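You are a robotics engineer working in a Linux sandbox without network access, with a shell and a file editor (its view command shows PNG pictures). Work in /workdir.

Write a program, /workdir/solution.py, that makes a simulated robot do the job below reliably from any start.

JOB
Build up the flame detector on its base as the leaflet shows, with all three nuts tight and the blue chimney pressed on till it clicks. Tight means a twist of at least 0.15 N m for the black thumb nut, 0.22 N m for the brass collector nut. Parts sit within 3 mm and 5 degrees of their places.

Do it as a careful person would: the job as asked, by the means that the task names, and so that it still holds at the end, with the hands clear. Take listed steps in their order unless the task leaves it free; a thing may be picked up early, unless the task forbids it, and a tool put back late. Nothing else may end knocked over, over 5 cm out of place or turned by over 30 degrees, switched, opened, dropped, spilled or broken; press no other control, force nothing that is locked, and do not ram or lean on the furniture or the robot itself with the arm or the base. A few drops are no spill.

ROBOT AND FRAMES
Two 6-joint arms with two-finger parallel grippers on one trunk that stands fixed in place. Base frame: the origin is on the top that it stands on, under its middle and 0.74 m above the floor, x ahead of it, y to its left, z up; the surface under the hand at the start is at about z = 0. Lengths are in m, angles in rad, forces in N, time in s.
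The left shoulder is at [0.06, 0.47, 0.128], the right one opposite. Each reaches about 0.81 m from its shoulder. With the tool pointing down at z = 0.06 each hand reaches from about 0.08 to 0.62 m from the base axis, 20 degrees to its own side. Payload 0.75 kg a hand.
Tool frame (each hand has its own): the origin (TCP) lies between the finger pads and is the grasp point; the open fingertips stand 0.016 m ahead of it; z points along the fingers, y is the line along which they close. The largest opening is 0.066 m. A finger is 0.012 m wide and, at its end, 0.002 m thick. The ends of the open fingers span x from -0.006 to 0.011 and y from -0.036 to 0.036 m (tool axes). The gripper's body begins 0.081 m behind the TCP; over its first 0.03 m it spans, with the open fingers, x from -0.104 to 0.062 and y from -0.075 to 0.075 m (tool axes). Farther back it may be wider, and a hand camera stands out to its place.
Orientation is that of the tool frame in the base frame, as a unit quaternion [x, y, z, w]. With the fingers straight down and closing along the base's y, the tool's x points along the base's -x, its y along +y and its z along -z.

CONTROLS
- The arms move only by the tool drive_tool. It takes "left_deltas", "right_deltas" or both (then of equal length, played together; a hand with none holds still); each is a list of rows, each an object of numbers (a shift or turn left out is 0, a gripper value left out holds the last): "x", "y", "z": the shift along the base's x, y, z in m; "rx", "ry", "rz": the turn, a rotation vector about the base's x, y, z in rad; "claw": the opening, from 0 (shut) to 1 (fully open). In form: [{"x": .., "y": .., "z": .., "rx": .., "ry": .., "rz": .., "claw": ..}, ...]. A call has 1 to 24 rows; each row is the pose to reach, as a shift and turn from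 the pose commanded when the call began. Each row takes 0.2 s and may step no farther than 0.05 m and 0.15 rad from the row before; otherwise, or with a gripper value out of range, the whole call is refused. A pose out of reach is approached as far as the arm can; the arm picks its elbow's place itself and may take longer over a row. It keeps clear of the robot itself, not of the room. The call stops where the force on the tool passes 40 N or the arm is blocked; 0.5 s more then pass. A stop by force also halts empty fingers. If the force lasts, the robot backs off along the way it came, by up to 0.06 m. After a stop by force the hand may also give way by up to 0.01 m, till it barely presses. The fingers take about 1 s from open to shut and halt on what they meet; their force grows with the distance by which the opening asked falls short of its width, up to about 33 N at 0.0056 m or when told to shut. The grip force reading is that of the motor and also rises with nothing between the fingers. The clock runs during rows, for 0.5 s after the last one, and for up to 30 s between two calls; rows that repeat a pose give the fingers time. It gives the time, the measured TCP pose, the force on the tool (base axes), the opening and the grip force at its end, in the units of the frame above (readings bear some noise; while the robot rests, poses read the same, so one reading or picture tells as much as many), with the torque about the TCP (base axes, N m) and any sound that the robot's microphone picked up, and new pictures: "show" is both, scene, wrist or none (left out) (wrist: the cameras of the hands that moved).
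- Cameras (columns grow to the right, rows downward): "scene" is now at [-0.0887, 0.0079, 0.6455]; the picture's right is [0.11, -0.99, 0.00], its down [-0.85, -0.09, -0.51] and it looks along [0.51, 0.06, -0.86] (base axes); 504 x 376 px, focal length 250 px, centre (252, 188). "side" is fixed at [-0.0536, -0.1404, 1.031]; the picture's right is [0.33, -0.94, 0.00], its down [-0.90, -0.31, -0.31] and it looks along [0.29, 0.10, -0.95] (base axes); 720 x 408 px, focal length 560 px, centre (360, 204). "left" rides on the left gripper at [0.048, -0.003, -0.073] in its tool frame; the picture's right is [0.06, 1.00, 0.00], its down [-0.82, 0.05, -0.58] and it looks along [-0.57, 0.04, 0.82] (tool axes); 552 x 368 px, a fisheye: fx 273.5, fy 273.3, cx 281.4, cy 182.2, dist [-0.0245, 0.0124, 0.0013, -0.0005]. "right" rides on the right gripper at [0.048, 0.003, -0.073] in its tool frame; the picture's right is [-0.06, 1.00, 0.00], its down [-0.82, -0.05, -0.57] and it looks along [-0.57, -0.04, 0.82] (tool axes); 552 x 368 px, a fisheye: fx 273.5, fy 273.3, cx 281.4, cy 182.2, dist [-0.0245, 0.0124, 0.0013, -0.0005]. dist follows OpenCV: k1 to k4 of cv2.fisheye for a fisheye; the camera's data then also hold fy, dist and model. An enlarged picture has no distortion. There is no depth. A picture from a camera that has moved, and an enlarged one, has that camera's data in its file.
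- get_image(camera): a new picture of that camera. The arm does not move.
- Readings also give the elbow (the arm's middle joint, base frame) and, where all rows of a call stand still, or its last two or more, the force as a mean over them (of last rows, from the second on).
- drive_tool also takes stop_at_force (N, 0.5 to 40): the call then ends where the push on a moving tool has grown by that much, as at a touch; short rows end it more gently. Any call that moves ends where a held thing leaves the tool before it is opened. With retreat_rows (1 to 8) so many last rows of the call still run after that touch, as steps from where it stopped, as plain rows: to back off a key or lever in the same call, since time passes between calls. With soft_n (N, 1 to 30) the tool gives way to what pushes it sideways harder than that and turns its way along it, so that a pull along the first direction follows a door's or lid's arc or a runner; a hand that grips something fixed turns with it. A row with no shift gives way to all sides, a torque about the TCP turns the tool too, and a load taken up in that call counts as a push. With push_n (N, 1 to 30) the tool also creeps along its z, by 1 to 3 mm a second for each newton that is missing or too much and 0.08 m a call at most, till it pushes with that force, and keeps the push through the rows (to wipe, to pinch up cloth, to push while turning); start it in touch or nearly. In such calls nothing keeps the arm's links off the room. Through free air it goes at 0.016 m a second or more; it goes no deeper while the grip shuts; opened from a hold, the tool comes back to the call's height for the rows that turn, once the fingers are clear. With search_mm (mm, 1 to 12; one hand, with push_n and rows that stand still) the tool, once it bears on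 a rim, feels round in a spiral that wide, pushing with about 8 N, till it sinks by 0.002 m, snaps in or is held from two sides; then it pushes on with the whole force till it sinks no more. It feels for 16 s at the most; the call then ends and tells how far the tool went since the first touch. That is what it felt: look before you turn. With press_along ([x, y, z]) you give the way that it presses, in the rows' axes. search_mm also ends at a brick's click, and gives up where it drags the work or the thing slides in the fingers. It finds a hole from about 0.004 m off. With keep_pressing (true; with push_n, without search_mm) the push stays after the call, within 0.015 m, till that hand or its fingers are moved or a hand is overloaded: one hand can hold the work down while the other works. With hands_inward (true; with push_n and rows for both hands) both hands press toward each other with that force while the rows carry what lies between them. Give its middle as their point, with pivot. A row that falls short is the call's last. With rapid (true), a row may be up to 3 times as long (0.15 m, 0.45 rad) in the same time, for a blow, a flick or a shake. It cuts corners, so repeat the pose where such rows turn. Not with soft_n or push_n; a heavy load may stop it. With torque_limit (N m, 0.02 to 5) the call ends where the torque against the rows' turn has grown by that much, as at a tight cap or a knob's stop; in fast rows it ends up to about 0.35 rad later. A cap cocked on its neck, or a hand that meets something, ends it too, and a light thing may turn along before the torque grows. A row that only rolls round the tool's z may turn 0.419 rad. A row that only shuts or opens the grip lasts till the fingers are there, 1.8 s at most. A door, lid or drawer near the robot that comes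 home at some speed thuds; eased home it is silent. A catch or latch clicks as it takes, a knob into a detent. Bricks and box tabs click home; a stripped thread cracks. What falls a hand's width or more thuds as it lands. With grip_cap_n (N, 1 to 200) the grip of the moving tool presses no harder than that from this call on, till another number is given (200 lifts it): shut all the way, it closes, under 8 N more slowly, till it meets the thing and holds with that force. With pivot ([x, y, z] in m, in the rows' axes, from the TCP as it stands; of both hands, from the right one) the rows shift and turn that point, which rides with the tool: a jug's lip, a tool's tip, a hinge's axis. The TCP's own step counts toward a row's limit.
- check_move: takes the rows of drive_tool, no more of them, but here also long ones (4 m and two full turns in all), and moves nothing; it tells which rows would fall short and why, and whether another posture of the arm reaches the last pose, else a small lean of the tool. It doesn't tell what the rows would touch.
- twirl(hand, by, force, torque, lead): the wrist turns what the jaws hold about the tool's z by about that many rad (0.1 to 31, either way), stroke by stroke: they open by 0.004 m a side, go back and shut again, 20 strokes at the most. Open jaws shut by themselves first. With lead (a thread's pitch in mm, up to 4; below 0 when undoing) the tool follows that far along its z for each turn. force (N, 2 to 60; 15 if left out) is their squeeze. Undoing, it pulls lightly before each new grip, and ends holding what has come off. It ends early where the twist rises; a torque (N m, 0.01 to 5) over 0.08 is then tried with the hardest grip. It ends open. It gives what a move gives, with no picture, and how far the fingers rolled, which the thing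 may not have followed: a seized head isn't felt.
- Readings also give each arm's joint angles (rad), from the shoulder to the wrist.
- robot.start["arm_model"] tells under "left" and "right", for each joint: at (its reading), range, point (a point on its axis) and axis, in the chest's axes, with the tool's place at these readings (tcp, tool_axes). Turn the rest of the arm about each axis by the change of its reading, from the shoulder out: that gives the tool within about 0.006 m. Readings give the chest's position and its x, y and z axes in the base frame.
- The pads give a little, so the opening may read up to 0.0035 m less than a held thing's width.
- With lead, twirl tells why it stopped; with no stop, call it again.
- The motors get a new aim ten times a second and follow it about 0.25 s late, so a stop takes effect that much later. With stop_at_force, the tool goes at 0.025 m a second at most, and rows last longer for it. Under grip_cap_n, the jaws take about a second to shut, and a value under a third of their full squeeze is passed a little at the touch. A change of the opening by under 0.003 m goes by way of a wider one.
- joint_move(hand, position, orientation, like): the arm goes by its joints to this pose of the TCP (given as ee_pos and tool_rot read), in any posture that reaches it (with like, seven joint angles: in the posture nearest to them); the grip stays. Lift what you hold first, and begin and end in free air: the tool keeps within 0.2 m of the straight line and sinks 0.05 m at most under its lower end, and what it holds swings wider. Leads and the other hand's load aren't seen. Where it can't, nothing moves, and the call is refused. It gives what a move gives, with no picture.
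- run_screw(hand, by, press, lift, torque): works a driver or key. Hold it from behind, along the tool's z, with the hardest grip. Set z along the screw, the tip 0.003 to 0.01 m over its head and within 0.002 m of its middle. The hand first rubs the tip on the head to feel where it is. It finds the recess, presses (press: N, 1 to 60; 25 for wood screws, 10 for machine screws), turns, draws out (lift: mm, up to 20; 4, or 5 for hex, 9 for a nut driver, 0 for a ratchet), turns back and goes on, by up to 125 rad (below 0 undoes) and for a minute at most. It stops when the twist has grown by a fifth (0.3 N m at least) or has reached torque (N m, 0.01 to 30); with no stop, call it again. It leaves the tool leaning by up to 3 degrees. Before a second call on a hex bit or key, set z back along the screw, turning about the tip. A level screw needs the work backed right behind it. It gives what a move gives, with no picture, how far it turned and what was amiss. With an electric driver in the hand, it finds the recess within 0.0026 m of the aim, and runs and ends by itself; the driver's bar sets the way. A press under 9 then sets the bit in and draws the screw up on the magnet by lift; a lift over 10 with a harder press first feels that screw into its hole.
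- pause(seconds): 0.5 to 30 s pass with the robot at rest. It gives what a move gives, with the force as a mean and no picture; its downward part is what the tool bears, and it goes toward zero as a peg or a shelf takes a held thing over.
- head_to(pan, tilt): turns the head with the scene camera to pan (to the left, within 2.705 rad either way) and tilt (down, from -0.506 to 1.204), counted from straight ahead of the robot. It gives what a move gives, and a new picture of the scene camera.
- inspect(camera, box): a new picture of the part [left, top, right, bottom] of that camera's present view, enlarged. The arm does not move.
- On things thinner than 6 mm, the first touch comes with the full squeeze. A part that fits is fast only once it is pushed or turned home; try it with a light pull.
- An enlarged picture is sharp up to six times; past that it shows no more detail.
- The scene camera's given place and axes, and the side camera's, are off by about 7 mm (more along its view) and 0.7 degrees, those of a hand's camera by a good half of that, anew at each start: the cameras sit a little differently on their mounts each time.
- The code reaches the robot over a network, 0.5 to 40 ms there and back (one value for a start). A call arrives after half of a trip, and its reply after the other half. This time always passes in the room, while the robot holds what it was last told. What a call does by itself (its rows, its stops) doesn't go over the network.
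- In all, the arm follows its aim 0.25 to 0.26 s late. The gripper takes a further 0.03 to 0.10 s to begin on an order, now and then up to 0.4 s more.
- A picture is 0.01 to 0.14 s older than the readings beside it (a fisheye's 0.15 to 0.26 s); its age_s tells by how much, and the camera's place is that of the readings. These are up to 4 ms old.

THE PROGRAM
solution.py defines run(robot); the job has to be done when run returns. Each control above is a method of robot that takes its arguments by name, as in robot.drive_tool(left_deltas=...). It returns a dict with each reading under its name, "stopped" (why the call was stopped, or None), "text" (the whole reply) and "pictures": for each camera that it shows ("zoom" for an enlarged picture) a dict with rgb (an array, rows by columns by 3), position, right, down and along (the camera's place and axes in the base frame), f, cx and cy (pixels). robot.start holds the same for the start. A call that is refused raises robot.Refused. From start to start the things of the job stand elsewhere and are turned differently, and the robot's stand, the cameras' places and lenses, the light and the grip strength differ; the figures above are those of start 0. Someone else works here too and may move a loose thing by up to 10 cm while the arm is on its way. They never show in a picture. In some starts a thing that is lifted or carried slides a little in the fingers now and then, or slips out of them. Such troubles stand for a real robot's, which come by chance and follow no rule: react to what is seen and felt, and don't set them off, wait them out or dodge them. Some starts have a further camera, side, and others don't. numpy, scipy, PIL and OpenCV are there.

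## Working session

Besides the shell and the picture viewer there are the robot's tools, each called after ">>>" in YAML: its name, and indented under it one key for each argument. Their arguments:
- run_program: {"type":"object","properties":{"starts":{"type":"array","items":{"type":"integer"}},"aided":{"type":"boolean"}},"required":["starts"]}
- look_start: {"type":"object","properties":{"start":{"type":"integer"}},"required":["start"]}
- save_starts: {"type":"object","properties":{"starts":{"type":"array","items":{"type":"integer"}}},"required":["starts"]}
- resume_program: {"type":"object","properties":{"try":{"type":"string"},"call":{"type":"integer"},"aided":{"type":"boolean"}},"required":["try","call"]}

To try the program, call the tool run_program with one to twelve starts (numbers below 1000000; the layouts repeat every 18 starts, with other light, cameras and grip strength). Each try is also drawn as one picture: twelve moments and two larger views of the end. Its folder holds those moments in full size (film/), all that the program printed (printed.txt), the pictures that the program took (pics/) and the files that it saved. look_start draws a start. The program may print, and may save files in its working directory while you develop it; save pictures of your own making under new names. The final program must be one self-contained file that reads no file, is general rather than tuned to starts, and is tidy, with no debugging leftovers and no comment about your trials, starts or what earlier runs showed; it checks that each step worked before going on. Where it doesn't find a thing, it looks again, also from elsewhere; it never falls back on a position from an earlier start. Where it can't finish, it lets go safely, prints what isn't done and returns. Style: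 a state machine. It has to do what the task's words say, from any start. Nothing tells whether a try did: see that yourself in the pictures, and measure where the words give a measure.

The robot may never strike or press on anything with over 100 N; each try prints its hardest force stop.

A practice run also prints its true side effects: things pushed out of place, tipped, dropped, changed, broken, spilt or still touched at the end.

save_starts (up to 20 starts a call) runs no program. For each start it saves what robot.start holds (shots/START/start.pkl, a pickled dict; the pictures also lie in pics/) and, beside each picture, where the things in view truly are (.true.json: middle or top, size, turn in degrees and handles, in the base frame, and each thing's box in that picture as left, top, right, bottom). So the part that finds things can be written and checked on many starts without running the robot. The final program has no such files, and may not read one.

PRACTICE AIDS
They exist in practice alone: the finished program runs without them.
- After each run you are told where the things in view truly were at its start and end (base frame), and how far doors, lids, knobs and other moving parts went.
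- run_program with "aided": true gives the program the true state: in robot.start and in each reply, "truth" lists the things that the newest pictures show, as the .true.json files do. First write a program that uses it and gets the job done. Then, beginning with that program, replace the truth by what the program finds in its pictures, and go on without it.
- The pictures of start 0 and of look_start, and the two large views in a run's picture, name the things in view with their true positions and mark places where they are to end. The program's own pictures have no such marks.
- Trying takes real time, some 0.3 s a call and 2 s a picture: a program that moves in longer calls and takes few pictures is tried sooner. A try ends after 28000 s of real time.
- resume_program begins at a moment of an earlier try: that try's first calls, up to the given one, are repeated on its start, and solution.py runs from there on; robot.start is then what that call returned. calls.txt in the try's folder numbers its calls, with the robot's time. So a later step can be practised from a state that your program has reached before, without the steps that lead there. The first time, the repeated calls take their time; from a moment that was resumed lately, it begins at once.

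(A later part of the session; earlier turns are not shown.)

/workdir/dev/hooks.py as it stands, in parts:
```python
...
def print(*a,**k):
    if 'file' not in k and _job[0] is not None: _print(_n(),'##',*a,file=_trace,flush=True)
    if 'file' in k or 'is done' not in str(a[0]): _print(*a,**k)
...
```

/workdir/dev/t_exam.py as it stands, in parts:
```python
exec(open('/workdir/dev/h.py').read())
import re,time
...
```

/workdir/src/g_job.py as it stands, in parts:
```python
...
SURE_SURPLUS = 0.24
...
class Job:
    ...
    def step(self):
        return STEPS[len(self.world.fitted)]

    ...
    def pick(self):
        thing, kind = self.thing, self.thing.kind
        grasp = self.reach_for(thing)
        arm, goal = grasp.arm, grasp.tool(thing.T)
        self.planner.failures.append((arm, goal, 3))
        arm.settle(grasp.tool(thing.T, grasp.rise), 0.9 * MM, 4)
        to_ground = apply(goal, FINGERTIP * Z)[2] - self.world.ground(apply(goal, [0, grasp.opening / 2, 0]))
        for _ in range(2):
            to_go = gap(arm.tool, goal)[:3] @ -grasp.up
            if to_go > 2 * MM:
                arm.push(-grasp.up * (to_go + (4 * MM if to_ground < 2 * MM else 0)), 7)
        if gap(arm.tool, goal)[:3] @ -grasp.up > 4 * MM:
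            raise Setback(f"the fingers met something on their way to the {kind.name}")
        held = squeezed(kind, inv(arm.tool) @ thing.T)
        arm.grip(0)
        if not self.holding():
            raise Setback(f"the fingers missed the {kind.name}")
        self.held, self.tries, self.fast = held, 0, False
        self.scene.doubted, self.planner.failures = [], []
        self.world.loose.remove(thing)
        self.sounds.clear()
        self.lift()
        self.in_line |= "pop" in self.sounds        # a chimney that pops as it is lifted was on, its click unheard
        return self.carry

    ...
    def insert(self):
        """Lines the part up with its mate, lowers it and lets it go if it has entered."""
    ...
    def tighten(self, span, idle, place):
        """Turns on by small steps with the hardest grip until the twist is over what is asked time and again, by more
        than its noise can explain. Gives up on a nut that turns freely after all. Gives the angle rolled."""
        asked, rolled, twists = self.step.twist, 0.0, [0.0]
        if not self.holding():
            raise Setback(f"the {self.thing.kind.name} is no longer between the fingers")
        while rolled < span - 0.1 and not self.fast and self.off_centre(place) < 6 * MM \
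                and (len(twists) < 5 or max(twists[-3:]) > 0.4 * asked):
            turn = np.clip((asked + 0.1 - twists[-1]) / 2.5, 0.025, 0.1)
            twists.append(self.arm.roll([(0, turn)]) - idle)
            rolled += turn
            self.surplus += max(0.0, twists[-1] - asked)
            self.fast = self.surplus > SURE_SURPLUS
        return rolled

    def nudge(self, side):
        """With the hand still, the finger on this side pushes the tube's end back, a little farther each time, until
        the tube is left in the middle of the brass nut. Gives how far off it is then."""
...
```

View /tmp/m.png

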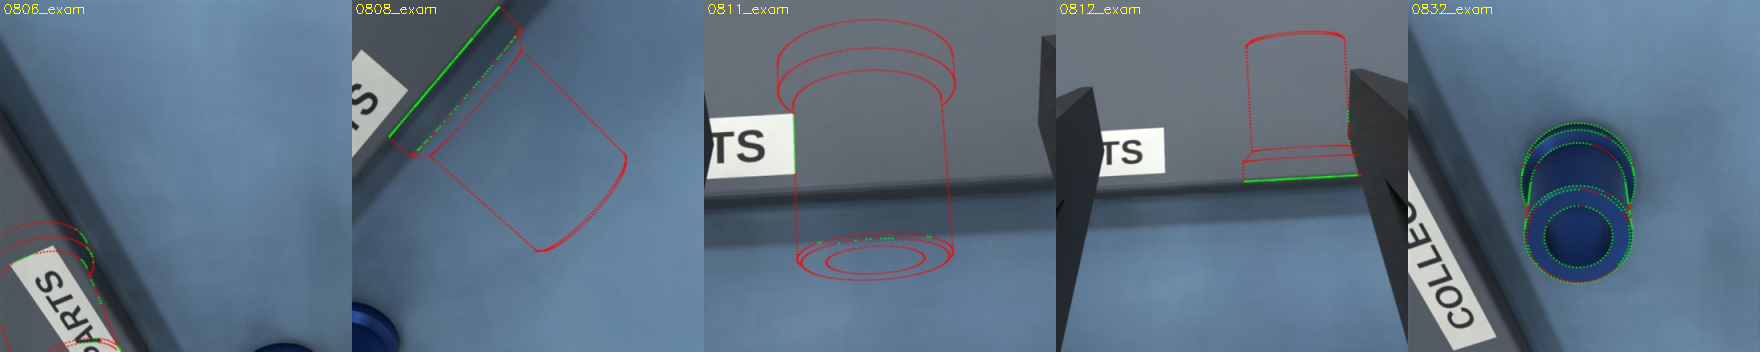

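```bash
cd /workdir; python3 - <<'E'
import sys,re
sys.path.insert(0,'/workdir/dev'); from ed import *
sub('g_job.py','''            self.fast = self.surplus > SURE_SURPLUS
        return rolled
''','''            self.fast = self.surplus > SURE_SURPLUS
        if self.fast:
            print(f"The {self.thing.kind.name} is tight, at {twists[-1]:.2f} N m.")
        return rolled
''')
E
python3 dev/unused.py; awk 'length>120' src/*.py; cat src/e_plan.py
```

```text
unused []
undefined set()
nearly_from_the_top 1192 {'arm'}
edges 258 {'eye'}
edges 308 {'spacing', 'eye'}


# ---------------------------------------------------------------------------
# What stands on the table, and planning the hands' poses among it
# ---------------------------------------------------------------------------

ROOMY = 8 * MM
NOTHING = (np.inf, None)
SIGHTS = grid([-0.008, 0.008], [-0.008, 0.008], [0.0, 0.015])


class Backdrop:
    """What stands behind the work, known by the line where it begins on the table: it is taken to be both a wall as
    high as the tub and a board that leans back like the leaflet."""

    def __init__(self, ys=(0.0,), xs=(1.0,)):
        self.ys, self.xs, self.corners = ys, xs, grid([0.3, 1], [-0.7, 0.7], [0])

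    def distance(self, points):
        beyond, z = points[:, 0] - np.interp(points[:, 1], self.ys, self.xs), points[:, 2]
        wall = np.maximum(-beyond, z - 78 * MM)
        board = np.maximum(z * np.sin(27 * DEG) - beyond * np.cos(27 * DEG), z - 0.27)
        return np.minimum(wall, board)

    def hides(self, points, eye):
        """Whether the lines of sight to these points meet the table behind where it begins."""
        ground = eye + (points - eye) * eye[2] / np.maximum(eye[2] - points[:, 2:], 1e-3)
        return ground[:, 0] > np.interp(ground[:, 1], self.ys, self.xs) - 3 * MM


class World:
    def __init__(self, arms):
        self.base, self.fitted, self.loose, self.boards, self.backdrop = None, [], [], [], Backdrop()
        self.robot = [(POLE, np.eye(4))] + [(ARM_FOOT, pose([*arm.shoulder[:2], 0])) for arm in arms]

    def assembly(self):
        """The base with what is fitted to it, in the base's frame."""
        return Body(*BASE.members, *[(thing.kind.body, thing.T) for thing in self.fitted])

    def missing(self, kind):
        """How many parts of a kind are neither fitted nor known to lie about."""
        return sum(step.kind is kind for step in STEPS) - sum(thing.kind is kind for thing in self.fitted + self.loose)

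    def fixtures(self):
        return self.boards + ([(self.assembly(), self.base)] if self.base is not None else [])

    def ground(self, point):
        """The height of what a part at this place would lie on."""
        column = grid([point[0]], [point[1]], np.arange(52.5, 0, -1) * MM)
        inside = np.zeros(len(column), bool)
        for body, T in self.fixtures():
            if length(T[:2, 3] - point[:2]) < 0.14:
                inside |= body.distance(apply(inv(T), column)) < 0
        return column[inside, 2].max(initial=-0.5 * MM) + 0.5 * MM

    def met(self, eye, ray, height):
        """The point on a line of sight that is this high over what lies beneath it."""
        point = eye + ray * (height - eye[2]) / ray[2]
        return point + ray * self.ground(point) / ray[2]

    def hovering(self, kind, T):
        """How far a part at this pose is above what lies beneath its lowest side."""
        points = apply(T, kind.points)
        lowest = points[:, 2].min()
        return lowest - self.ground(points[points[:, 2] < lowest + 2 * MM].mean(0))

    def rested(self, kind, T, eye):
        """The pose moved along the line of sight until the part lies on something."""
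        for _ in range(2):
            ray = apply(T, kind.middle) - eye
            T = shifted(T, -ray * self.hovering(kind, T) / ray[2])
        return T

    def spare(self, points, margins, without=None):
        """The least room that these points have beyond their margins."""
        least = min(ROOMY, (np.minimum(points[:, 2], self.backdrop.distance(points)) - margins).min())
        solids = [(body, T, T[:2, 3], 0.14) for body, T in self.robot + self.fixtures()]
        solids += [(thing.kind.body, thing.T, thing.middle[:2], thing.kind.radius)
                   for thing in self.loose if thing is not without]
        for body, T, centre, radius in solids:
            near = np.hypot(*(points[:, :2] - centre).T) < radius + margins + ROOMY
            if body is not POLE:
                near &= points[:, 2] < 0.19
            if near.any():
                least = min(least, (body.distance(apply(inv(T), points[near])) - margins[near]).min())
        return least

    def room(self, T, opening, without=None, load=np.zeros((0, 3))):
        """The room that a hand has at this pose, with these points of a load in the tool frame."""
        points = np.vstack([hand_points(round(opening, 3)), load])
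        return self.spare(apply(T, points), MM + 0.06 * np.linalg.norm(points - FINGERTIP * Z, axis=1), without)


def cramp(room):
    """The cost of having only this much room."""
    return np.inf if room < -3.5 * MM else (max(0, 5 * MM - room) / (4 * MM)) ** 2


def strain(arm, T):
    """The cost of a tool pose: near the joints' limits, leaning, or with the camera looking from low down."""
    q = arm.joints(T)
    leeway, lean = arm.leeway(q), np.arccos(np.clip(-T[2, 2], -1, 1))
    if leeway < 0.08:
        return np.inf
    sight = T[2, :3] @ [0.45, 0, -0.89]
    return 5 * max(0, 0.35 - leeway) + (lean / 0.7) ** 2 + 0.04 * q[5] ** 2 + 3 * max(0, 0.5 - sight)


def cheapest(options, further, patience=np.inf):
    """Of (cost, option) pairs, the best (cost, result) once further(option) has given more cost and the result."""
    winner = NOTHING
    for tried, (cost, option) in enumerate(sorted(options, key=lambda pair: pair[0])):
        if cost >= winner[0] or (tried > patience and winner is not NOTHING):
            break
        more, result = further(option)
        if cost + more < winner[0]:
            winner = cost + more, result
    return winner


def hold_of(kind, turn, lean, depth):
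    """The part's pose in the tool frame for a grasp turned about the part's axis and leaning from it."""
    return inv(pose(kind.waist, about_z(turn) @ about_y(lean) @ DOWN) @ pose([-kind.aside, 0, depth - FINGERTIP]))


def squeezed(kind, held):
    """The pose in the tool frame that a part takes up once the pads press on it."""
    across = heading(held[1, :3])
    R = swing(held[:3, :3] @ level(across + kind.off_flat(across)), Y) @ held[:3, :3]
    return pose(apply(held, kind.waist) * [1, 0, 1] - R @ kind.waist, R)


def fitting(kind, target, held, like):
    """The tool pose that brings a held part to the target; a round part keeps the tool turned much as like is."""
    if kind.keyed:
        return target @ inv(held)
    R = like[:3, :3] @ held[:3, :3]
    return pose(target[:3, 3], swing(R[:, 2], target[:3, 2]) @ R) @ inv(held)


def on_table(kind, R):
    """The pose of a part that is turned so and touches the table, with its middle over the origin."""
    T = pose(-R @ kind.middle, R)
    return shifted(T, -apply(T, kind.points)[:, 2].min() * Z)


def layings(kind, held):
    """Ways to lay a held part on the table, upright or on its side, as (cost, tool pose, the part's pose at rest).
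    A squat part may be let go short of that pose and falls the rest of the way."""
    rests = [(0, np.eye(3))]
    if not kind.keyed and not kind.two_ended:
        rests += [(8, about_y(np.pi / 2) @ about_z(side * np.pi / 2 - heading(held[1, :3]))) for side in (1, -1)]
    for cost, R in rests:
        pointing = R @ held[2, :3]
        for short in np.array([0, 15, 28] if kind.radius < kind.width else [0]) * DEG:
            T = on_table(kind, rot(unit(np.cross(pointing, -Z)) * min(short, angle(pointing, -Z))) @ R) @ inv(held)
            if apply(T, hand_points(round(kind.width + 8 * MM, 3)))[:, 2].min() > -MM:
                yield cost + 4 * short, T, on_table(kind, R)


def nearly_from_the_top(arm, held):
    return (0, None) if angle(held[:3, 2], -Z) < 62 * DEG else NOTHING


class Grasp:
    """A way to take a part: the arm, the part's pose in its tool, the opening, and the way in from above."""

    def __init__(self, arm, thing, held, opening):
        self.arm, self.held, self.opening = arm, held, min(opening, FULL_OPENING)
        T = thing.T @ inv(held)
        self.up = unit(Z - T[:3, 1] * T[2, 1])
        self.rise = (thing.points @ self.up).max() - (apply(T, hand_points(0)[-360:]) @ self.up).min() + 4 * MM

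    def tool(self, T, above=0.0):
        return shifted(T @ inv(self.held), self.up * above)


class Planner:
    def __init__(self, world, arms):
        self.world, self.arms = world, arms
        self.failures = []      # (arm, tool pose, cost) of grasps that have failed

    def mistrust(self, arm, T):
        return sum(cost for other, U, cost in self.failures
                   if other is arm and length((T - U)[:3, 3]) < 15 * MM and np.trace(T[:3, :3].T @ U[:3, :3]) > 2.8)

    def seating(self, arm, step, held, without=None):
        """The best tool pose for letting a held part go on the assembly, with the place in the camera's sight."""
        target, assembly = self.world.base @ step.raised(step.let_go), self.world.assembly()
        poses = [target @ pose(R=about_z(turn)) @ inv(held) for turn in all_round(1 if step.kind.keyed else 24)]

        def further(T):
            above = shifted(T, (step.clear - step.let_go + 25 * MM) * Z)
            if arm.leeway(arm.joints(above)) < 0:
                return NOTHING
            eye = apply(inv(self.world.base) @ T, arm.mount[:3, 3])
            blind = assembly.hides(apply(step.raised(step.entry), SIGHTS), eye).mean()
            return cramp(self.world.room(T, step.kind.width + 8 * MM, without)) + 5 * blind, T
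        return cheapest([(1.5 * strain(arm, T), T) for T in poses], further)

    def spots(self, thing):
        """Free places on the table, near the base, for putting a part down."""
        places = grid(np.arange(0.09, 0.4, 0.02), np.arange(-0.28, 0.29, 0.02), [0.02])
        places = places[np.hypot(places[:, 0], places[:, 1]) > 0.15]
        places = places[np.argsort(np.linalg.norm(places - self.world.base[:3, 3], axis=1))]
        ring = np.array([level(a) * share for a in all_round(12) for share in (0.5, 1)]) * (thing.kind.radius + 0.02)
        found = []
        for place in places:
            points = place + ring - 12 * MM * Z
            if len(found) < 10 and all(length(place - other) > 0.05 for other in found) \
                    and self.world.spare(points, np.zeros(len(points)), thing) > 2 * MM:
                found.append(place)
        return found

    def resting(self, arm, step, thing, held, spots, known):
        """The best pose at which to let a held part go on the table, so that it is easier to fit from there."""
        options = []
        for cost, T, rest in layings(thing.kind, held):
            for number, spot in enumerate(spots):
                for turn in all_round(12):
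                    there = pose(spot * [1, 1, 0], about_z(turn))
                    key = number, turn if thing.kind.keyed or rest[2, 2] < 0.5 else None
                    options.append((cost + strain(arm, there @ T), (there @ T, key, there @ rest)))

        def further(option):
            T, key, rest = option
            cost = cramp(self.world.room(T, thing.kind.width + 8 * MM, thing))
            if cost < np.inf and key not in known:
                laid = Thing(thing.kind, rest)
                known[key] = (self.direct(step, laid, thing) if rest[2, 2] > 0.5 else
                              self.grasping(laid, nearly_from_the_top, thing))[0]
            return (cost + known[key], T) if cost < np.inf else NOTHING
        return cheapest(options, further, patience=25)

    def parting(self, arm, thing, held):
        """A pose for laying a held part on the table just as it hangs."""
        options = []
        for spot in self.spots(thing):
            for turn in all_round(12):
                T = pose(spot, about_z(turn) @ arm.tool[:3, :3])
                T = shifted(T, -apply(T, np.vstack([apply(held, thing.kind.points), hand_points(0)]))[:, 2].min() * Z)
                options.append((min(50, strain(arm, T)), T))
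        return cheapest(options, lambda T: (min(20, cramp(self.world.room(T, arm.opening + 8 * MM))), T))[1]

    def grasping(self, thing, onward, without):
        """The best grasp, counting the cost of going on with it: onward(arm, held)."""
        kind = thing.kind
        hovering = self.world.hovering(kind, thing.T)
        T = shifted(thing.T, -hovering * Z) if abs(hovering) < 4 * MM else thing.T
        start = heading(T[2, :3]) if abs(T[2, 2]) < 0.97 and not len(kind.flats) else 0.0
        options, known = [], {}
        for turn in start + all_round(24):
            off_flat = abs(kind.off_flat(turn + np.pi / 2))
            slope = abs(T[2, :3] @ level(turn + np.pi / 2))
            if off_flat > (0.01 if kind.keyed else 1) or slope > 0.7:
                continue
            for lean in np.array([0, 12, 24, 36, 48, 60, 75, 90, 110, 130, 150]) * DEG:
                for signed in {lean, -lean}:
                    for depth in kind.depths:
                        held = hold_of(kind, turn, signed, depth)
                        tool = T @ inv(held)
                        cost = 0.3 * lean + 2 * off_flat + 6 * slope + 1.5 * (kind.depths[0] / depth - 1)
                        key = signed, depth, turn if kind.keyed else 0
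                        if tool[2, 2] < -0.4:
                            options += [(cost + strain(arm, tool) + self.mistrust(arm, tool), (arm, held, key))
                                        for arm in self.arms]

        def further(option):
            arm, held, key = option
            if kind.body.distance(apply(inv(held), hand_points(round(kind.width + 3 * MM, 3)))).min() < 0.4 * MM:
                return NOTHING
            choices = []
            for narrow, play in enumerate((15 * MM, 9 * MM)):
                grasp = Grasp(arm, Thing(kind, T), held, kind.width + play)
                choices.append((cramp(self.world.room(grasp.tool(T), grasp.opening, without)) + 0.5 * narrow, grasp))
            cost, grasp = min(choices, key=lambda pair: pair[0])
            above = grasp.tool(T, grasp.rise)
            q = arm.joints(above) + arm.run_up(above)
            if cost == np.inf or arm.leeway(q) < 0:
                return NOTHING
            cost += min(3, cramp(self.world.room(arm.forward(q), grasp.opening, without)))
            if (arm, key) not in known:
                known[arm, key] = onward(arm, held)[0]
            return cost + known[arm, key], grasp
        return cheapest(options, further)

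    def direct(self, step, thing, without):
        return self.grasping(thing, lambda arm, held: self.seating(arm, step, held, without), without)

    def plan(self, step, thing):
        """The best grasp for fitting a part, or failing that for moving it to where it can be fitted from."""
        cost, grasp = self.direct(step, thing, thing)
        if thing.kind.two_ended and thing.T[2, 2] < 0.3:
            turned = Thing(thing.kind, thing.T @ thing.kind.end_over_end)
            if self.direct(step, turned, thing)[0] < cost:
                thing.T, (cost, grasp) = turned.T, self.direct(step, turned, thing)
        if grasp is None:
            spots, known = self.spots(thing), {}
            cost, grasp = self.grasping(thing, lambda arm, held: self.resting(arm, step, thing, held, spots, known),
                                        thing)
        if grasp is None:
            cost, grasp = self.grasping(thing, lambda arm, held: (30, None), thing)
        return cost, grasp

    def turning(self, step):
        """The arm, its tool's pose in the base's frame and the angle through which it can roll from there, for taking
        a part on its seat from straight above."""
        kind, options = step.kind, []
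        for arm in self.arms:
            outward = arm.outward(self.world.base[:3, 3]) - heading(self.world.base[:3, 0])
            poses = [step.seat @ inv(hold_of(kind, outward + turn, 0, kind.depths[0] + MM))
                     for turn in np.arange(150, -151, -5) * DEG]
            costs = np.array([strain(arm, self.world.base @ T) + min(9, cramp(
                self.world.room(self.world.base @ T, kind.width + 7 * MM) + 2 * MM)) for T in poses])
            for count in range(6, 31, 2) if step.twist else (0,):
                brevity = 20 / count if count else 0
                options += [(costs[k:k + count + 1].max() + brevity, (arm, poses[k], count * 5 * DEG))
                            for k in range(len(poses) - count)]
        return min(options, key=lambda pair: pair[0])[1]

    def viewpoint(self, arms, point, distance, turn=0.0, least_lean=0.0):
        """The best arm and pose for looking at a point from this far beyond the tool, turned from the plain view."""
        options = []
        for arm in arms:
            for lean in least_lean + np.array([0, 15, 30]) * DEG:
                for aside in wrap(all_round(12)):
                    R = about_z(arm.outward(point)) @ about_y(-lean) @ about_z(turn + aside) @ DOWN
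                    for back in (0, 0.03, 0.06):
                        T = pose(point - R @ [-0.01, 0, distance + back], R)
                        options.append((strain(arm, T) + abs(aside) + 20 * back, (arm, T)))
        return cheapest(options, lambda option: (cramp(self.world.room(option[1], 0.05) - 3 * MM), option))

    def route(self, arm, goal, opening, load=np.zeros((0, 3))):
        """Poses through which the hand gets over to above the goal, no higher than it must."""
        start = arm.tool
        halfway = arm.forward((arm.joints(start) + arm.joints(goal)) / 2)
        hanging = max((np.vstack([hand_points(0), load]) @ -T[2, :3]).max() for T in (start, goal))
        options = []
        for height in hanging + np.arange(0.06, 0.23, 0.02):
            ends = [shifted(T, max(0, height - T[2, 3]) * Z) for T in (start, goal)]
            detour = pose([0.21, (start[1, 3] + goal[1, 3]) / 2, max(T[2, 3] for T in ends)], halfway[:3, :3])
            options += [(10 * height, ends), (10 * height + 1, [ends[0], detour, ends[1]])]

        def further(poses):
            postures = [arm.joints(poses[0])] + [q for a, b in zip(poses, poses[1:]) for q in arm.line(a, b)]
            room = min(self.world.room(arm.forward(q), opening, None, load) for q in postures)
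            return ((ROOMY - room) / (2 * MM)) ** 2 + 30 * max(0, -min(map(arm.leeway, postures))), poses
        return [shifted(T, SLACK * Z) for T in cheapest(options, further)[1]]
```

```bash
cd /workdir; cat src/f_scene.py; sed -n '1,/^def slide/p' src/c_vision.py | grep -n '#\|"""'; sed -n 135,165p src/b_parts.py; head -5 runs/021_start107/calls.txt | cut -c1-300
```

```text
# ---------------------------------------------------------------------------
# Finding the things on the table
# ---------------------------------------------------------------------------

TABLE = grid([-0.09, 0.58], [-0.54, 0.54], [0.0])
WORK_AREA = grid([-0.07, 0.46], [-0.48, 0.48], [0, 0.05])
WITHIN_REACH = Prism(rectangle(-70, 550, -490, 490), -1, 0)
CELL = 0.75 * MM
TILE = np.array([126, 94])
LOOK_ALIKE = INSULATOR, THUMB_NUT, TUBE, JET
PLAIN_FIRST = GASKET, BRASS_NUT, CHIMNEY, HOUSING, *LOOK_ALIKE
LIKELY, SEEN, SURE = 0.2, 0.3, 0.5
ON_THE_TABLE = Belief([0.01, 0.01, MM], np.array([0.2, 0.2, 4]) * DEG)


def overhead(pictures, T):
    """Pictures from one place, joined in the first one's light and redrawn as if the camera looked straight down.
    T is the first picture's pose."""
    eye, size = T[:3, 3], tuple((np.ptp(TABLE, axis=0)[1::-1] / CELL).astype(int))
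    centre = (TABLE.max(0) - eye)[1::-1] / CELL
    down, rgb = pose(eye, np.column_stack([-Y, -X, -Z])), None

    def lens(f, cx, cy):
        return np.array([[f, 0, cx - 0.5], [0, f, cy - 0.5], [0, 0, 1]])
    for picture in pictures:
        turn = (inv(T @ inv(camera_pose(pictures[0])) @ camera_pose(picture)) @ down)[:3, :3]
        H = lens(picture["f"], picture["cx"], picture["cy"]) @ turn @ np.linalg.inv(lens(eye[2] / CELL, *centre))
        drawn = cv2.warpPerspective(picture["rgb"].astype(np.float32), H, size, borderValue=[np.nan] * 3,
                                    flags=cv2.INTER_LINEAR | cv2.WARP_INVERSE_MAP)
        if rgb is None:
            rgb = first = drawn
        else:
            gain = np.nanmedian((first[::4, ::4] + 1) / (drawn[::4, ::4] + 1), axis=(0, 1))
            rgb = np.where(np.isnan(drawn), rgb, drawn * gain)
    rgb = np.where(np.isnan(rgb), np.nanmedian(rgb[::8, ::8], axis=(0, 1)), rgb).clip(0, 255).astype(np.uint8)
    return View(dict(rgb=rgb, f=eye[2] / CELL, cx=centre[0], cy=centre[1]), down)


def grown(mask, pixels):
    disc = cv2.getStructuringElement(cv2.MORPH_ELLIPSE, (2 * abs(pixels) + 1,) * 2)
    return (cv2.dilate if pixels > 0 else cv2.erode)(mask.astype(np.uint8), disc) > 0


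def like_most_of(view, area):
    """Where the picture has the colour of most of this area, as (in light or in shadow, in light)."""
    colour = np.log(cv2.blur(view.rgb, (3, 3)).astype(np.float32) + 4)
    difference = colour - np.median(colour[area][::7], axis=0)
    brighter = difference.mean(2)
    alike = (np.ptp(difference, axis=2) < 0.13) & (brighter < 0.22)
    return alike, alike & (brighter > -0.2)


def hidden_by(view, screens, grow=0):
    return np.any([view.covered(body, T, grow) for body, T in screens], 0)


def foreground(view, world, screens, behind):
    """Where the picture shows something other than the table, the fixtures and soft shadows; and where it shows
    anything that is known to stand up from the table."""
    scale = view.f / view.depth(view.on_level(view.size / 2, 0.02)) * MM
    sharp, rims = view.sharp(), np.zeros_like(behind)
    known = hidden_by(view, [*world.robot, *screens, (world.assembly(), world.base),
                             *[(Body(body.members[1]), T) for body, T in world.boards]], int(2 * scale))
    boards = [view.covered(BOARD, T) for _, T in world.boards]
    table, lit = like_most_of(view, ~np.any([known, behind, *boards], 0))
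    for board, (_, T) in zip(boards, world.boards):
        if (board & ~known).sum() > 200:
            outer, inner = grown(board, int(3 * scale)), grown(board, -int(3 * scale))
            own, own_lit = like_most_of(view, board & ~known)
            label = view.covered(BOARD_LABEL, T) & grown(view.coloured(WHITE), int(3 * scale))
            table, lit = (table & ~inner) | (own & outer) | label, (lit & ~inner) | (own_lit & outer)
            rims |= view.covered(BOARD_RIM, T, int(2 * scale)) | label
    textured = grown(grown(sharp & ~known & ~rims, int(5 * scale)), -int(5 * scale))
    other = ~known & (~table | (textured & ~lit))
    thick = grown(grown(other, -int(3 * scale)), int(7 * scale))
    return grown(grown(other & (thick | ~grown(known, int(5 * scale)) & ~grown(rims, int(2 * scale))), -1), 1), known


def shows(view, kind, found, hand):
    """Whether a fit has found its part. The gasket's outline is much like the block's, so its colour must show too."""
    if kind is not GASKET:
        return found.support > SEEN
    inside = view.covered(kind.body, found.T) & ~view.covered(*hand)
    return found.support > SEEN and (view.coloured(kind.colour) & inside).sum() > 0.55 * inside.sum()


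def patches(view, world, kind, pixels):
    """The places round which there are most of these pixels, for parts of this kind."""
    size = int(1.3 * kind.radius * view.f / view.depth(view.on_level(view.size / 2, 0.02))) | 1
    heat = cv2.GaussianBlur((pixels & grown(view.sharp(), size // 8)).astype(np.float32), (0, 0), size / 3)
    for _ in range(9):
        _, warmth, _, pixel = cv2.minMaxLoc(heat)
        if warmth > 0.04:
            cv2.circle(heat, pixel, size * 4 // 5, 0, -1)
            yield world.met(view.eye, view.ray(pixel), kind.middle[2])


def standing(view, world, kind, pixels):
    """The places among these pixels where the outline of a standing part of this kind fits best."""
    hits, cell = [], 60
    for column, row in grid(*[np.arange(0, size, cell) for size in view.size]).astype(int):
        if not kind.keyed and pixels[row:row + cell, column:column + cell].mean() > 0.01:
            middle = world.met(view.eye, view.ray(np.array([column, row]) + cell / 2), kind.middle[2])
            radius = 0.6 * cell * view.depth(middle) / view.f
            hits += slide(view, kind.body, pose(middle - kind.middle), radius, peaks=2)
    places = []
    for _, T in sorted(hits, key=lambda hit: -hit[0]):
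        middle = apply(T, kind.middle)
        column, row = np.clip(view.project(middle), 0, view.size - 1).astype(int)
        if len(places) < 6 and pixels[row, column] and all(length(middle - other) > 0.01 for other in places):
            places.append(middle)
            yield middle


def candidates(view, world, kind, unexplained, free, screens, belief):
    """Fits of a kind of part, first where something unexplained has its colour, then at any free place."""
    coloured = view.coloured(kind.colour)
    for middle in chain(patches(view, world, kind, coloured & unexplained),
                        standing(view, world, kind, grown(coloured, 2) & free)):
        found = locate(view, kind.body, kind.ways_to_lie(middle), 0.7 * kind.radius, belief, screens, 1, 6,
                       lambda T: world.rested(kind, T, view.eye))
        inside = view.covered(kind.body, found.T)
        filled = [min(1.0, (coloured & mask)[inside].sum() / (0.45 * inside.sum() + 1)) for mask in (unexplained, free)]
        found.support = (found.support + 2 * firmness(view, kind.body, found.T, screens)) / 3
        found.support *= max(filled[0], 0.7 * filled[1]) * in_sight(view, kind.body, found.T, screens)
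        yield found


class Scene:
    """Surveys the table with the head's camera."""

    def __init__(self, robot, world):
        self.robot, self.world, self.doubted = robot, world, []
        self.pictures, self.view, self.correction = [], None, np.eye(4)

    def photograph(self):
        whole = self.robot.head_to(pan=0.0, tilt=1.08)["pictures"]["scene"]
        view = View(whole, camera_pose(whole))
        pixels = view.project(WORK_AREA)
        low, high = np.clip([pixels.min(0), pixels.max(0)], 0, view.size)
        counts = np.ceil((high - low - 8) / (TILE - 8)).astype(int)
        corners = grid(*[np.linspace(low[k], high[k] - TILE[k], counts[k]) for k in (0, 1)])
        boxes = [[int(v) for v in (*corner, *(corner + TILE))] for corner in corners]
        self.pictures = [whole] + [self.robot.inspect(camera="scene", box=box)["pictures"]["zoom"] for box in boxes]
        self.redraw()

    def redraw(self):
        self.view = overhead(self.pictures, self.correction @ camera_pose(self.pictures[0]))

    def correct(self, change):
        """Moves the camera by this change, then by what the base and the robot's own feet say of its pose."""
        world = self.world
        self.correction = change @ self.correction
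        self.redraw()
        landmarks = Body((world.assembly(), world.base), *[(Body(body.members[0]), T) for body, T in world.robot[1:]])
        belief = Belief(np.array([3, 3, 7]) * MM, 0.6 * DEG, point=world.base[:3, 3])
        found = fit([self.view], landmarks, np.eye(4), belief, world.robot[1:], (16, 12, 8, 6, 4, 3))
        self.correction = inv(found.T) @ self.correction
        self.redraw()

    def find_base(self, view, screens=()):
        body = self.world.assembly()
        guesses = [pose([0.23, 0, BASE_FEET], about_z(a)) for a in np.arange(-28, 29, 4) * DEG]
        found = locate(view, body, guesses, 0.16, ON_THE_TABLE, screens,
                       adjust=lambda T: pose(view.on_level(view.project(T[:3, 3]), BASE_FEET), T[:3, :3]))
        return levelled(found.T, BASE_FEET) if found.support > SEEN else None

    def find_boards(self, view):
        boards = []
        for body, side in ((HOUSING_BOARD, 1), (COLLECTOR_BOARD, -1)):
            place = self.world.base[:3, 3] * [1, 1, 0] + side * 0.26 * Y
            guesses = [pose(place, about_z(a)) for a in np.arange(-15, 16, 3) * DEG]
            found = locate(view, body, guesses, 0.07, ON_THE_TABLE,
                           adjust=lambda T: pose(view.on_level(view.project(T[:3, 3]), 0), T[:3, :3]))
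            if found.support > 0.25:
                boards.append((body, levelled(found.T, 0)))
        return boards

    def find_backdrop(self, view, free):
        """Follows each column of the view from behind the work down to where the table shows."""
        first, last = [int(view.project(np.array([x, 0, 0]))[1]) for x in (0.55, self.world.base[0, 3] + 0.12)]
        shows = grown(free, -3)[first:last]
        rows = np.where(shows.any(0), shows.argmax(0), last - first).astype(np.float32)
        rows = first + cv2.dilate(median_filter(rows, 61)[None], np.ones((1, 25)))[0]
        points = np.array([view.on_level((column, rows[column]), 0) for column in range(len(rows) - 1, 0, -8)])
        self.world.backdrop = Backdrop(points[:, 1], points[:, 0])

    def find_parts(self, view, kinds, screens=(), caught=False):
        """Adds to the loose parts those of these kinds that the view shows: on the table, or caught on the assembly.
        The small parts look alike, so unsure fits of them must vie for their places. Gives the pixels taken."""
        world, taken, unsure, least = self.world, np.zeros(view.size[::-1], bool), [], SEEN if caught else LIKELY
        behind = view.covered(world.backdrop, np.eye(4)) | ~view.covered(WITHIN_REACH, np.eye(4))
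        loose = [(thing.kind.body, thing.T) for thing in world.loose]
        unexplained, known = foreground(view, world, [*screens, *loose], behind)
        if caught:
            unexplained = view.covered(world.assembly(), world.base, 8) & ~hidden_by(view, screens)
            screens, known = [*screens, (world.assembly(), world.base)], ~unexplained
        others = self.doubted + [Thing(thing.kind, world.base @ thing.T) for thing in world.fitted]

        def accept(kind, found):
            thing, inside = Thing(kind, kind.upright(found.T), caught), view.covered(kind.body, found.T, 4)
            alone = all(length(thing.middle - other.middle) > 14 * MM
                        for other in world.loose + [other for other in others if other.kind is kind])
            sunk = world.assembly().distance(apply(inv(world.base), thing.points)).min() < -6 * MM
            if world.missing(kind) and alone and not sunk and taken[inside].sum() < 0.5 * inside.sum():
                world.loose.append(thing)
                taken[inside] = True
        kinds = [kind for kind in kinds if world.missing(kind)]
        for kind in kinds:
            belief = Belief(np.array([5, 5, 8 if caught else 2]) * MM, (15 if caught else 8) * DEG, point=kind.middle)
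            for found in candidates(view, world, kind, unexplained & ~behind & ~taken, ~known & ~behind & ~taken,
                                    screens, belief):
                if found.support > SURE:
                    accept(kind, found)
                elif found.support > least:
                    unsure.append((kind, found))
                if not world.missing(kind):
                    break
            while unsure and (kind not in LOOK_ALIKE or kind is kinds[-1]):
                unsure.sort(key=lambda pair: pair[1].support)
                accept(*unsure.pop())
        return taken

    def study(self, kinds):
        """Finds the boards, the backdrop and the loose parts of these kinds."""
        world, view = self.world, self.view
        table = like_most_of(view, np.ones(view.size[::-1], bool))[0]
        world.boards, world.loose = self.find_boards(view), []
        self.find_backdrop(view, table)
        if kinds:
            self.find_backdrop(view, table | self.find_parts(view, kinds))
        view.cache.clear()
3:# ---------------------------------------------------------------------------
4:# Fitting solids to the edges in a picture
5:# ---------------------------------------------------------------------------
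17:    """An enlarged (pinhole) picture with the pose of its camera."""
27:        """The same picture with its camera at another pose."""
51:        """Where the picture has this colour."""
59:        """Where the body stands in the picture, grown by so many pixels."""
72:        """Brightness slopes along columns and rows, scaled so that a step reads as its height."""
86:        """Edge directions as doubled angles, near unit length on any clear edge."""
100:    """The body's visible edge points: their places, pixels and normals in the picture."""
124:    """Along each normal, the offset (px) of the most likely edge, and how clear it is (0 to 1)."""
143:    """How far each edge point's pixel moves along its normal as the point moves (px per m)."""
150:    """A pose, the share of the body's outline that was found there, and how many edge points that outline has."""
157:    """How far a body may be from its expected pose: standard deviations, along these axes, of the place of one of
158:    its points and of its turn."""
170:    """For the body's edge points: the places, how their pixels move with them, and the nearest edges."""
178:    """How the pixels move with a step of this pose."""
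183:    """The step that best explains the offsets, and how well each edge point agrees with it."""
192:    """Draws the body's pose onto the edges in the views, held to the expected pose by the belief."""
207:    """Fits two bodies at once in the views of two cameras. The third pose carries the watching camera, whose place is
208:    known only roughly. Gives a fit for each pose; the last one has the support of both bodies."""
230:    """The support that the body's outline has in its weakest direction: straight edges alone give little, and the
231:    screens' own edges none."""
243:    """1 if most of the body's outline is in the view and not screened; less where only a little of it is."""
249:    """The fit with the most edges found beyond those that chance would give."""


STEPS = [Step(JET, 28, 29, 48),
         Step(GASKET, 40, 49, 56, clear=68),
         Step(HOUSING, 42, 42, 56, clear=68),
         Step(THUMB_NUT, 47.5, 54, 56, place=STUDS[0], twist=0.15),
         Step(THUMB_NUT, 47.5, 54, 56, place=STUDS[1], twist=0.15),
         Step(INSULATOR, 90, 91, 94, mate=2),
         Step(TUBE, 64.5, 65, 102, mate=5),
         Step(INSULATOR, 104, 105, 129.5, mate=6),
         Step(BRASS_NUT, 86, 90, 99.5, clear=129.5, mate=2, twist=0.22, clamps=True),
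         Step(CHIMNEY, 120, 121, 129.5, mate=6, clicks=True)]


class Thing:
    """A part and where it is; one that is caught on the assembly need not lie on anything."""

    def __init__(self, kind, T, caught=False):
        self.kind, self.T, self.caught = kind, T, caught

    @property
    def middle(self):
        return apply(self.T, self.kind.middle)

    @property
    def points(self):
        return apply(self.T, self.kind.points)
1 3.8 s drive_tool
2 7.5 s drive_tool
3 8.7 s head_to
4 8.7 s inspect
5 8.7 s inspect
```

```bash
cd /workdir; python3 - <<'E'
import sys,re
sys.path.insert(0,'/workdir/dev'); from ed import *
sub('g_job.py','''        self.in_line |= "pop" in self.sounds        # a chimney that pops as it is lifted was on, its click unheard
''','''        if self.step.clicks and "pop" in self.sounds:
            self.in_line = True     # the chimney was fast after all, its click unheard
''')
E
python3 dev/unused.py; awk 'length>120' src/*.py; rm -rf dev/src_022; cp -r src dev/src_022; cat src/[a-g]_*.py > solution.py; python3 -m py_compile solution.py; wc -l solution.py; grep -n "open(\|imwrite\|pickle\|truth" solution.py; df -h /workdir | tail -1
```

```text
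unused []
undefined set()
nearly_from_the_top 1192 {'arm'}
edges 258 {'eye'}
edges 308 {'eye', 'spacing'}
2346 solution.py
/dev/vda        252G  3.9G   78G   5% /
```

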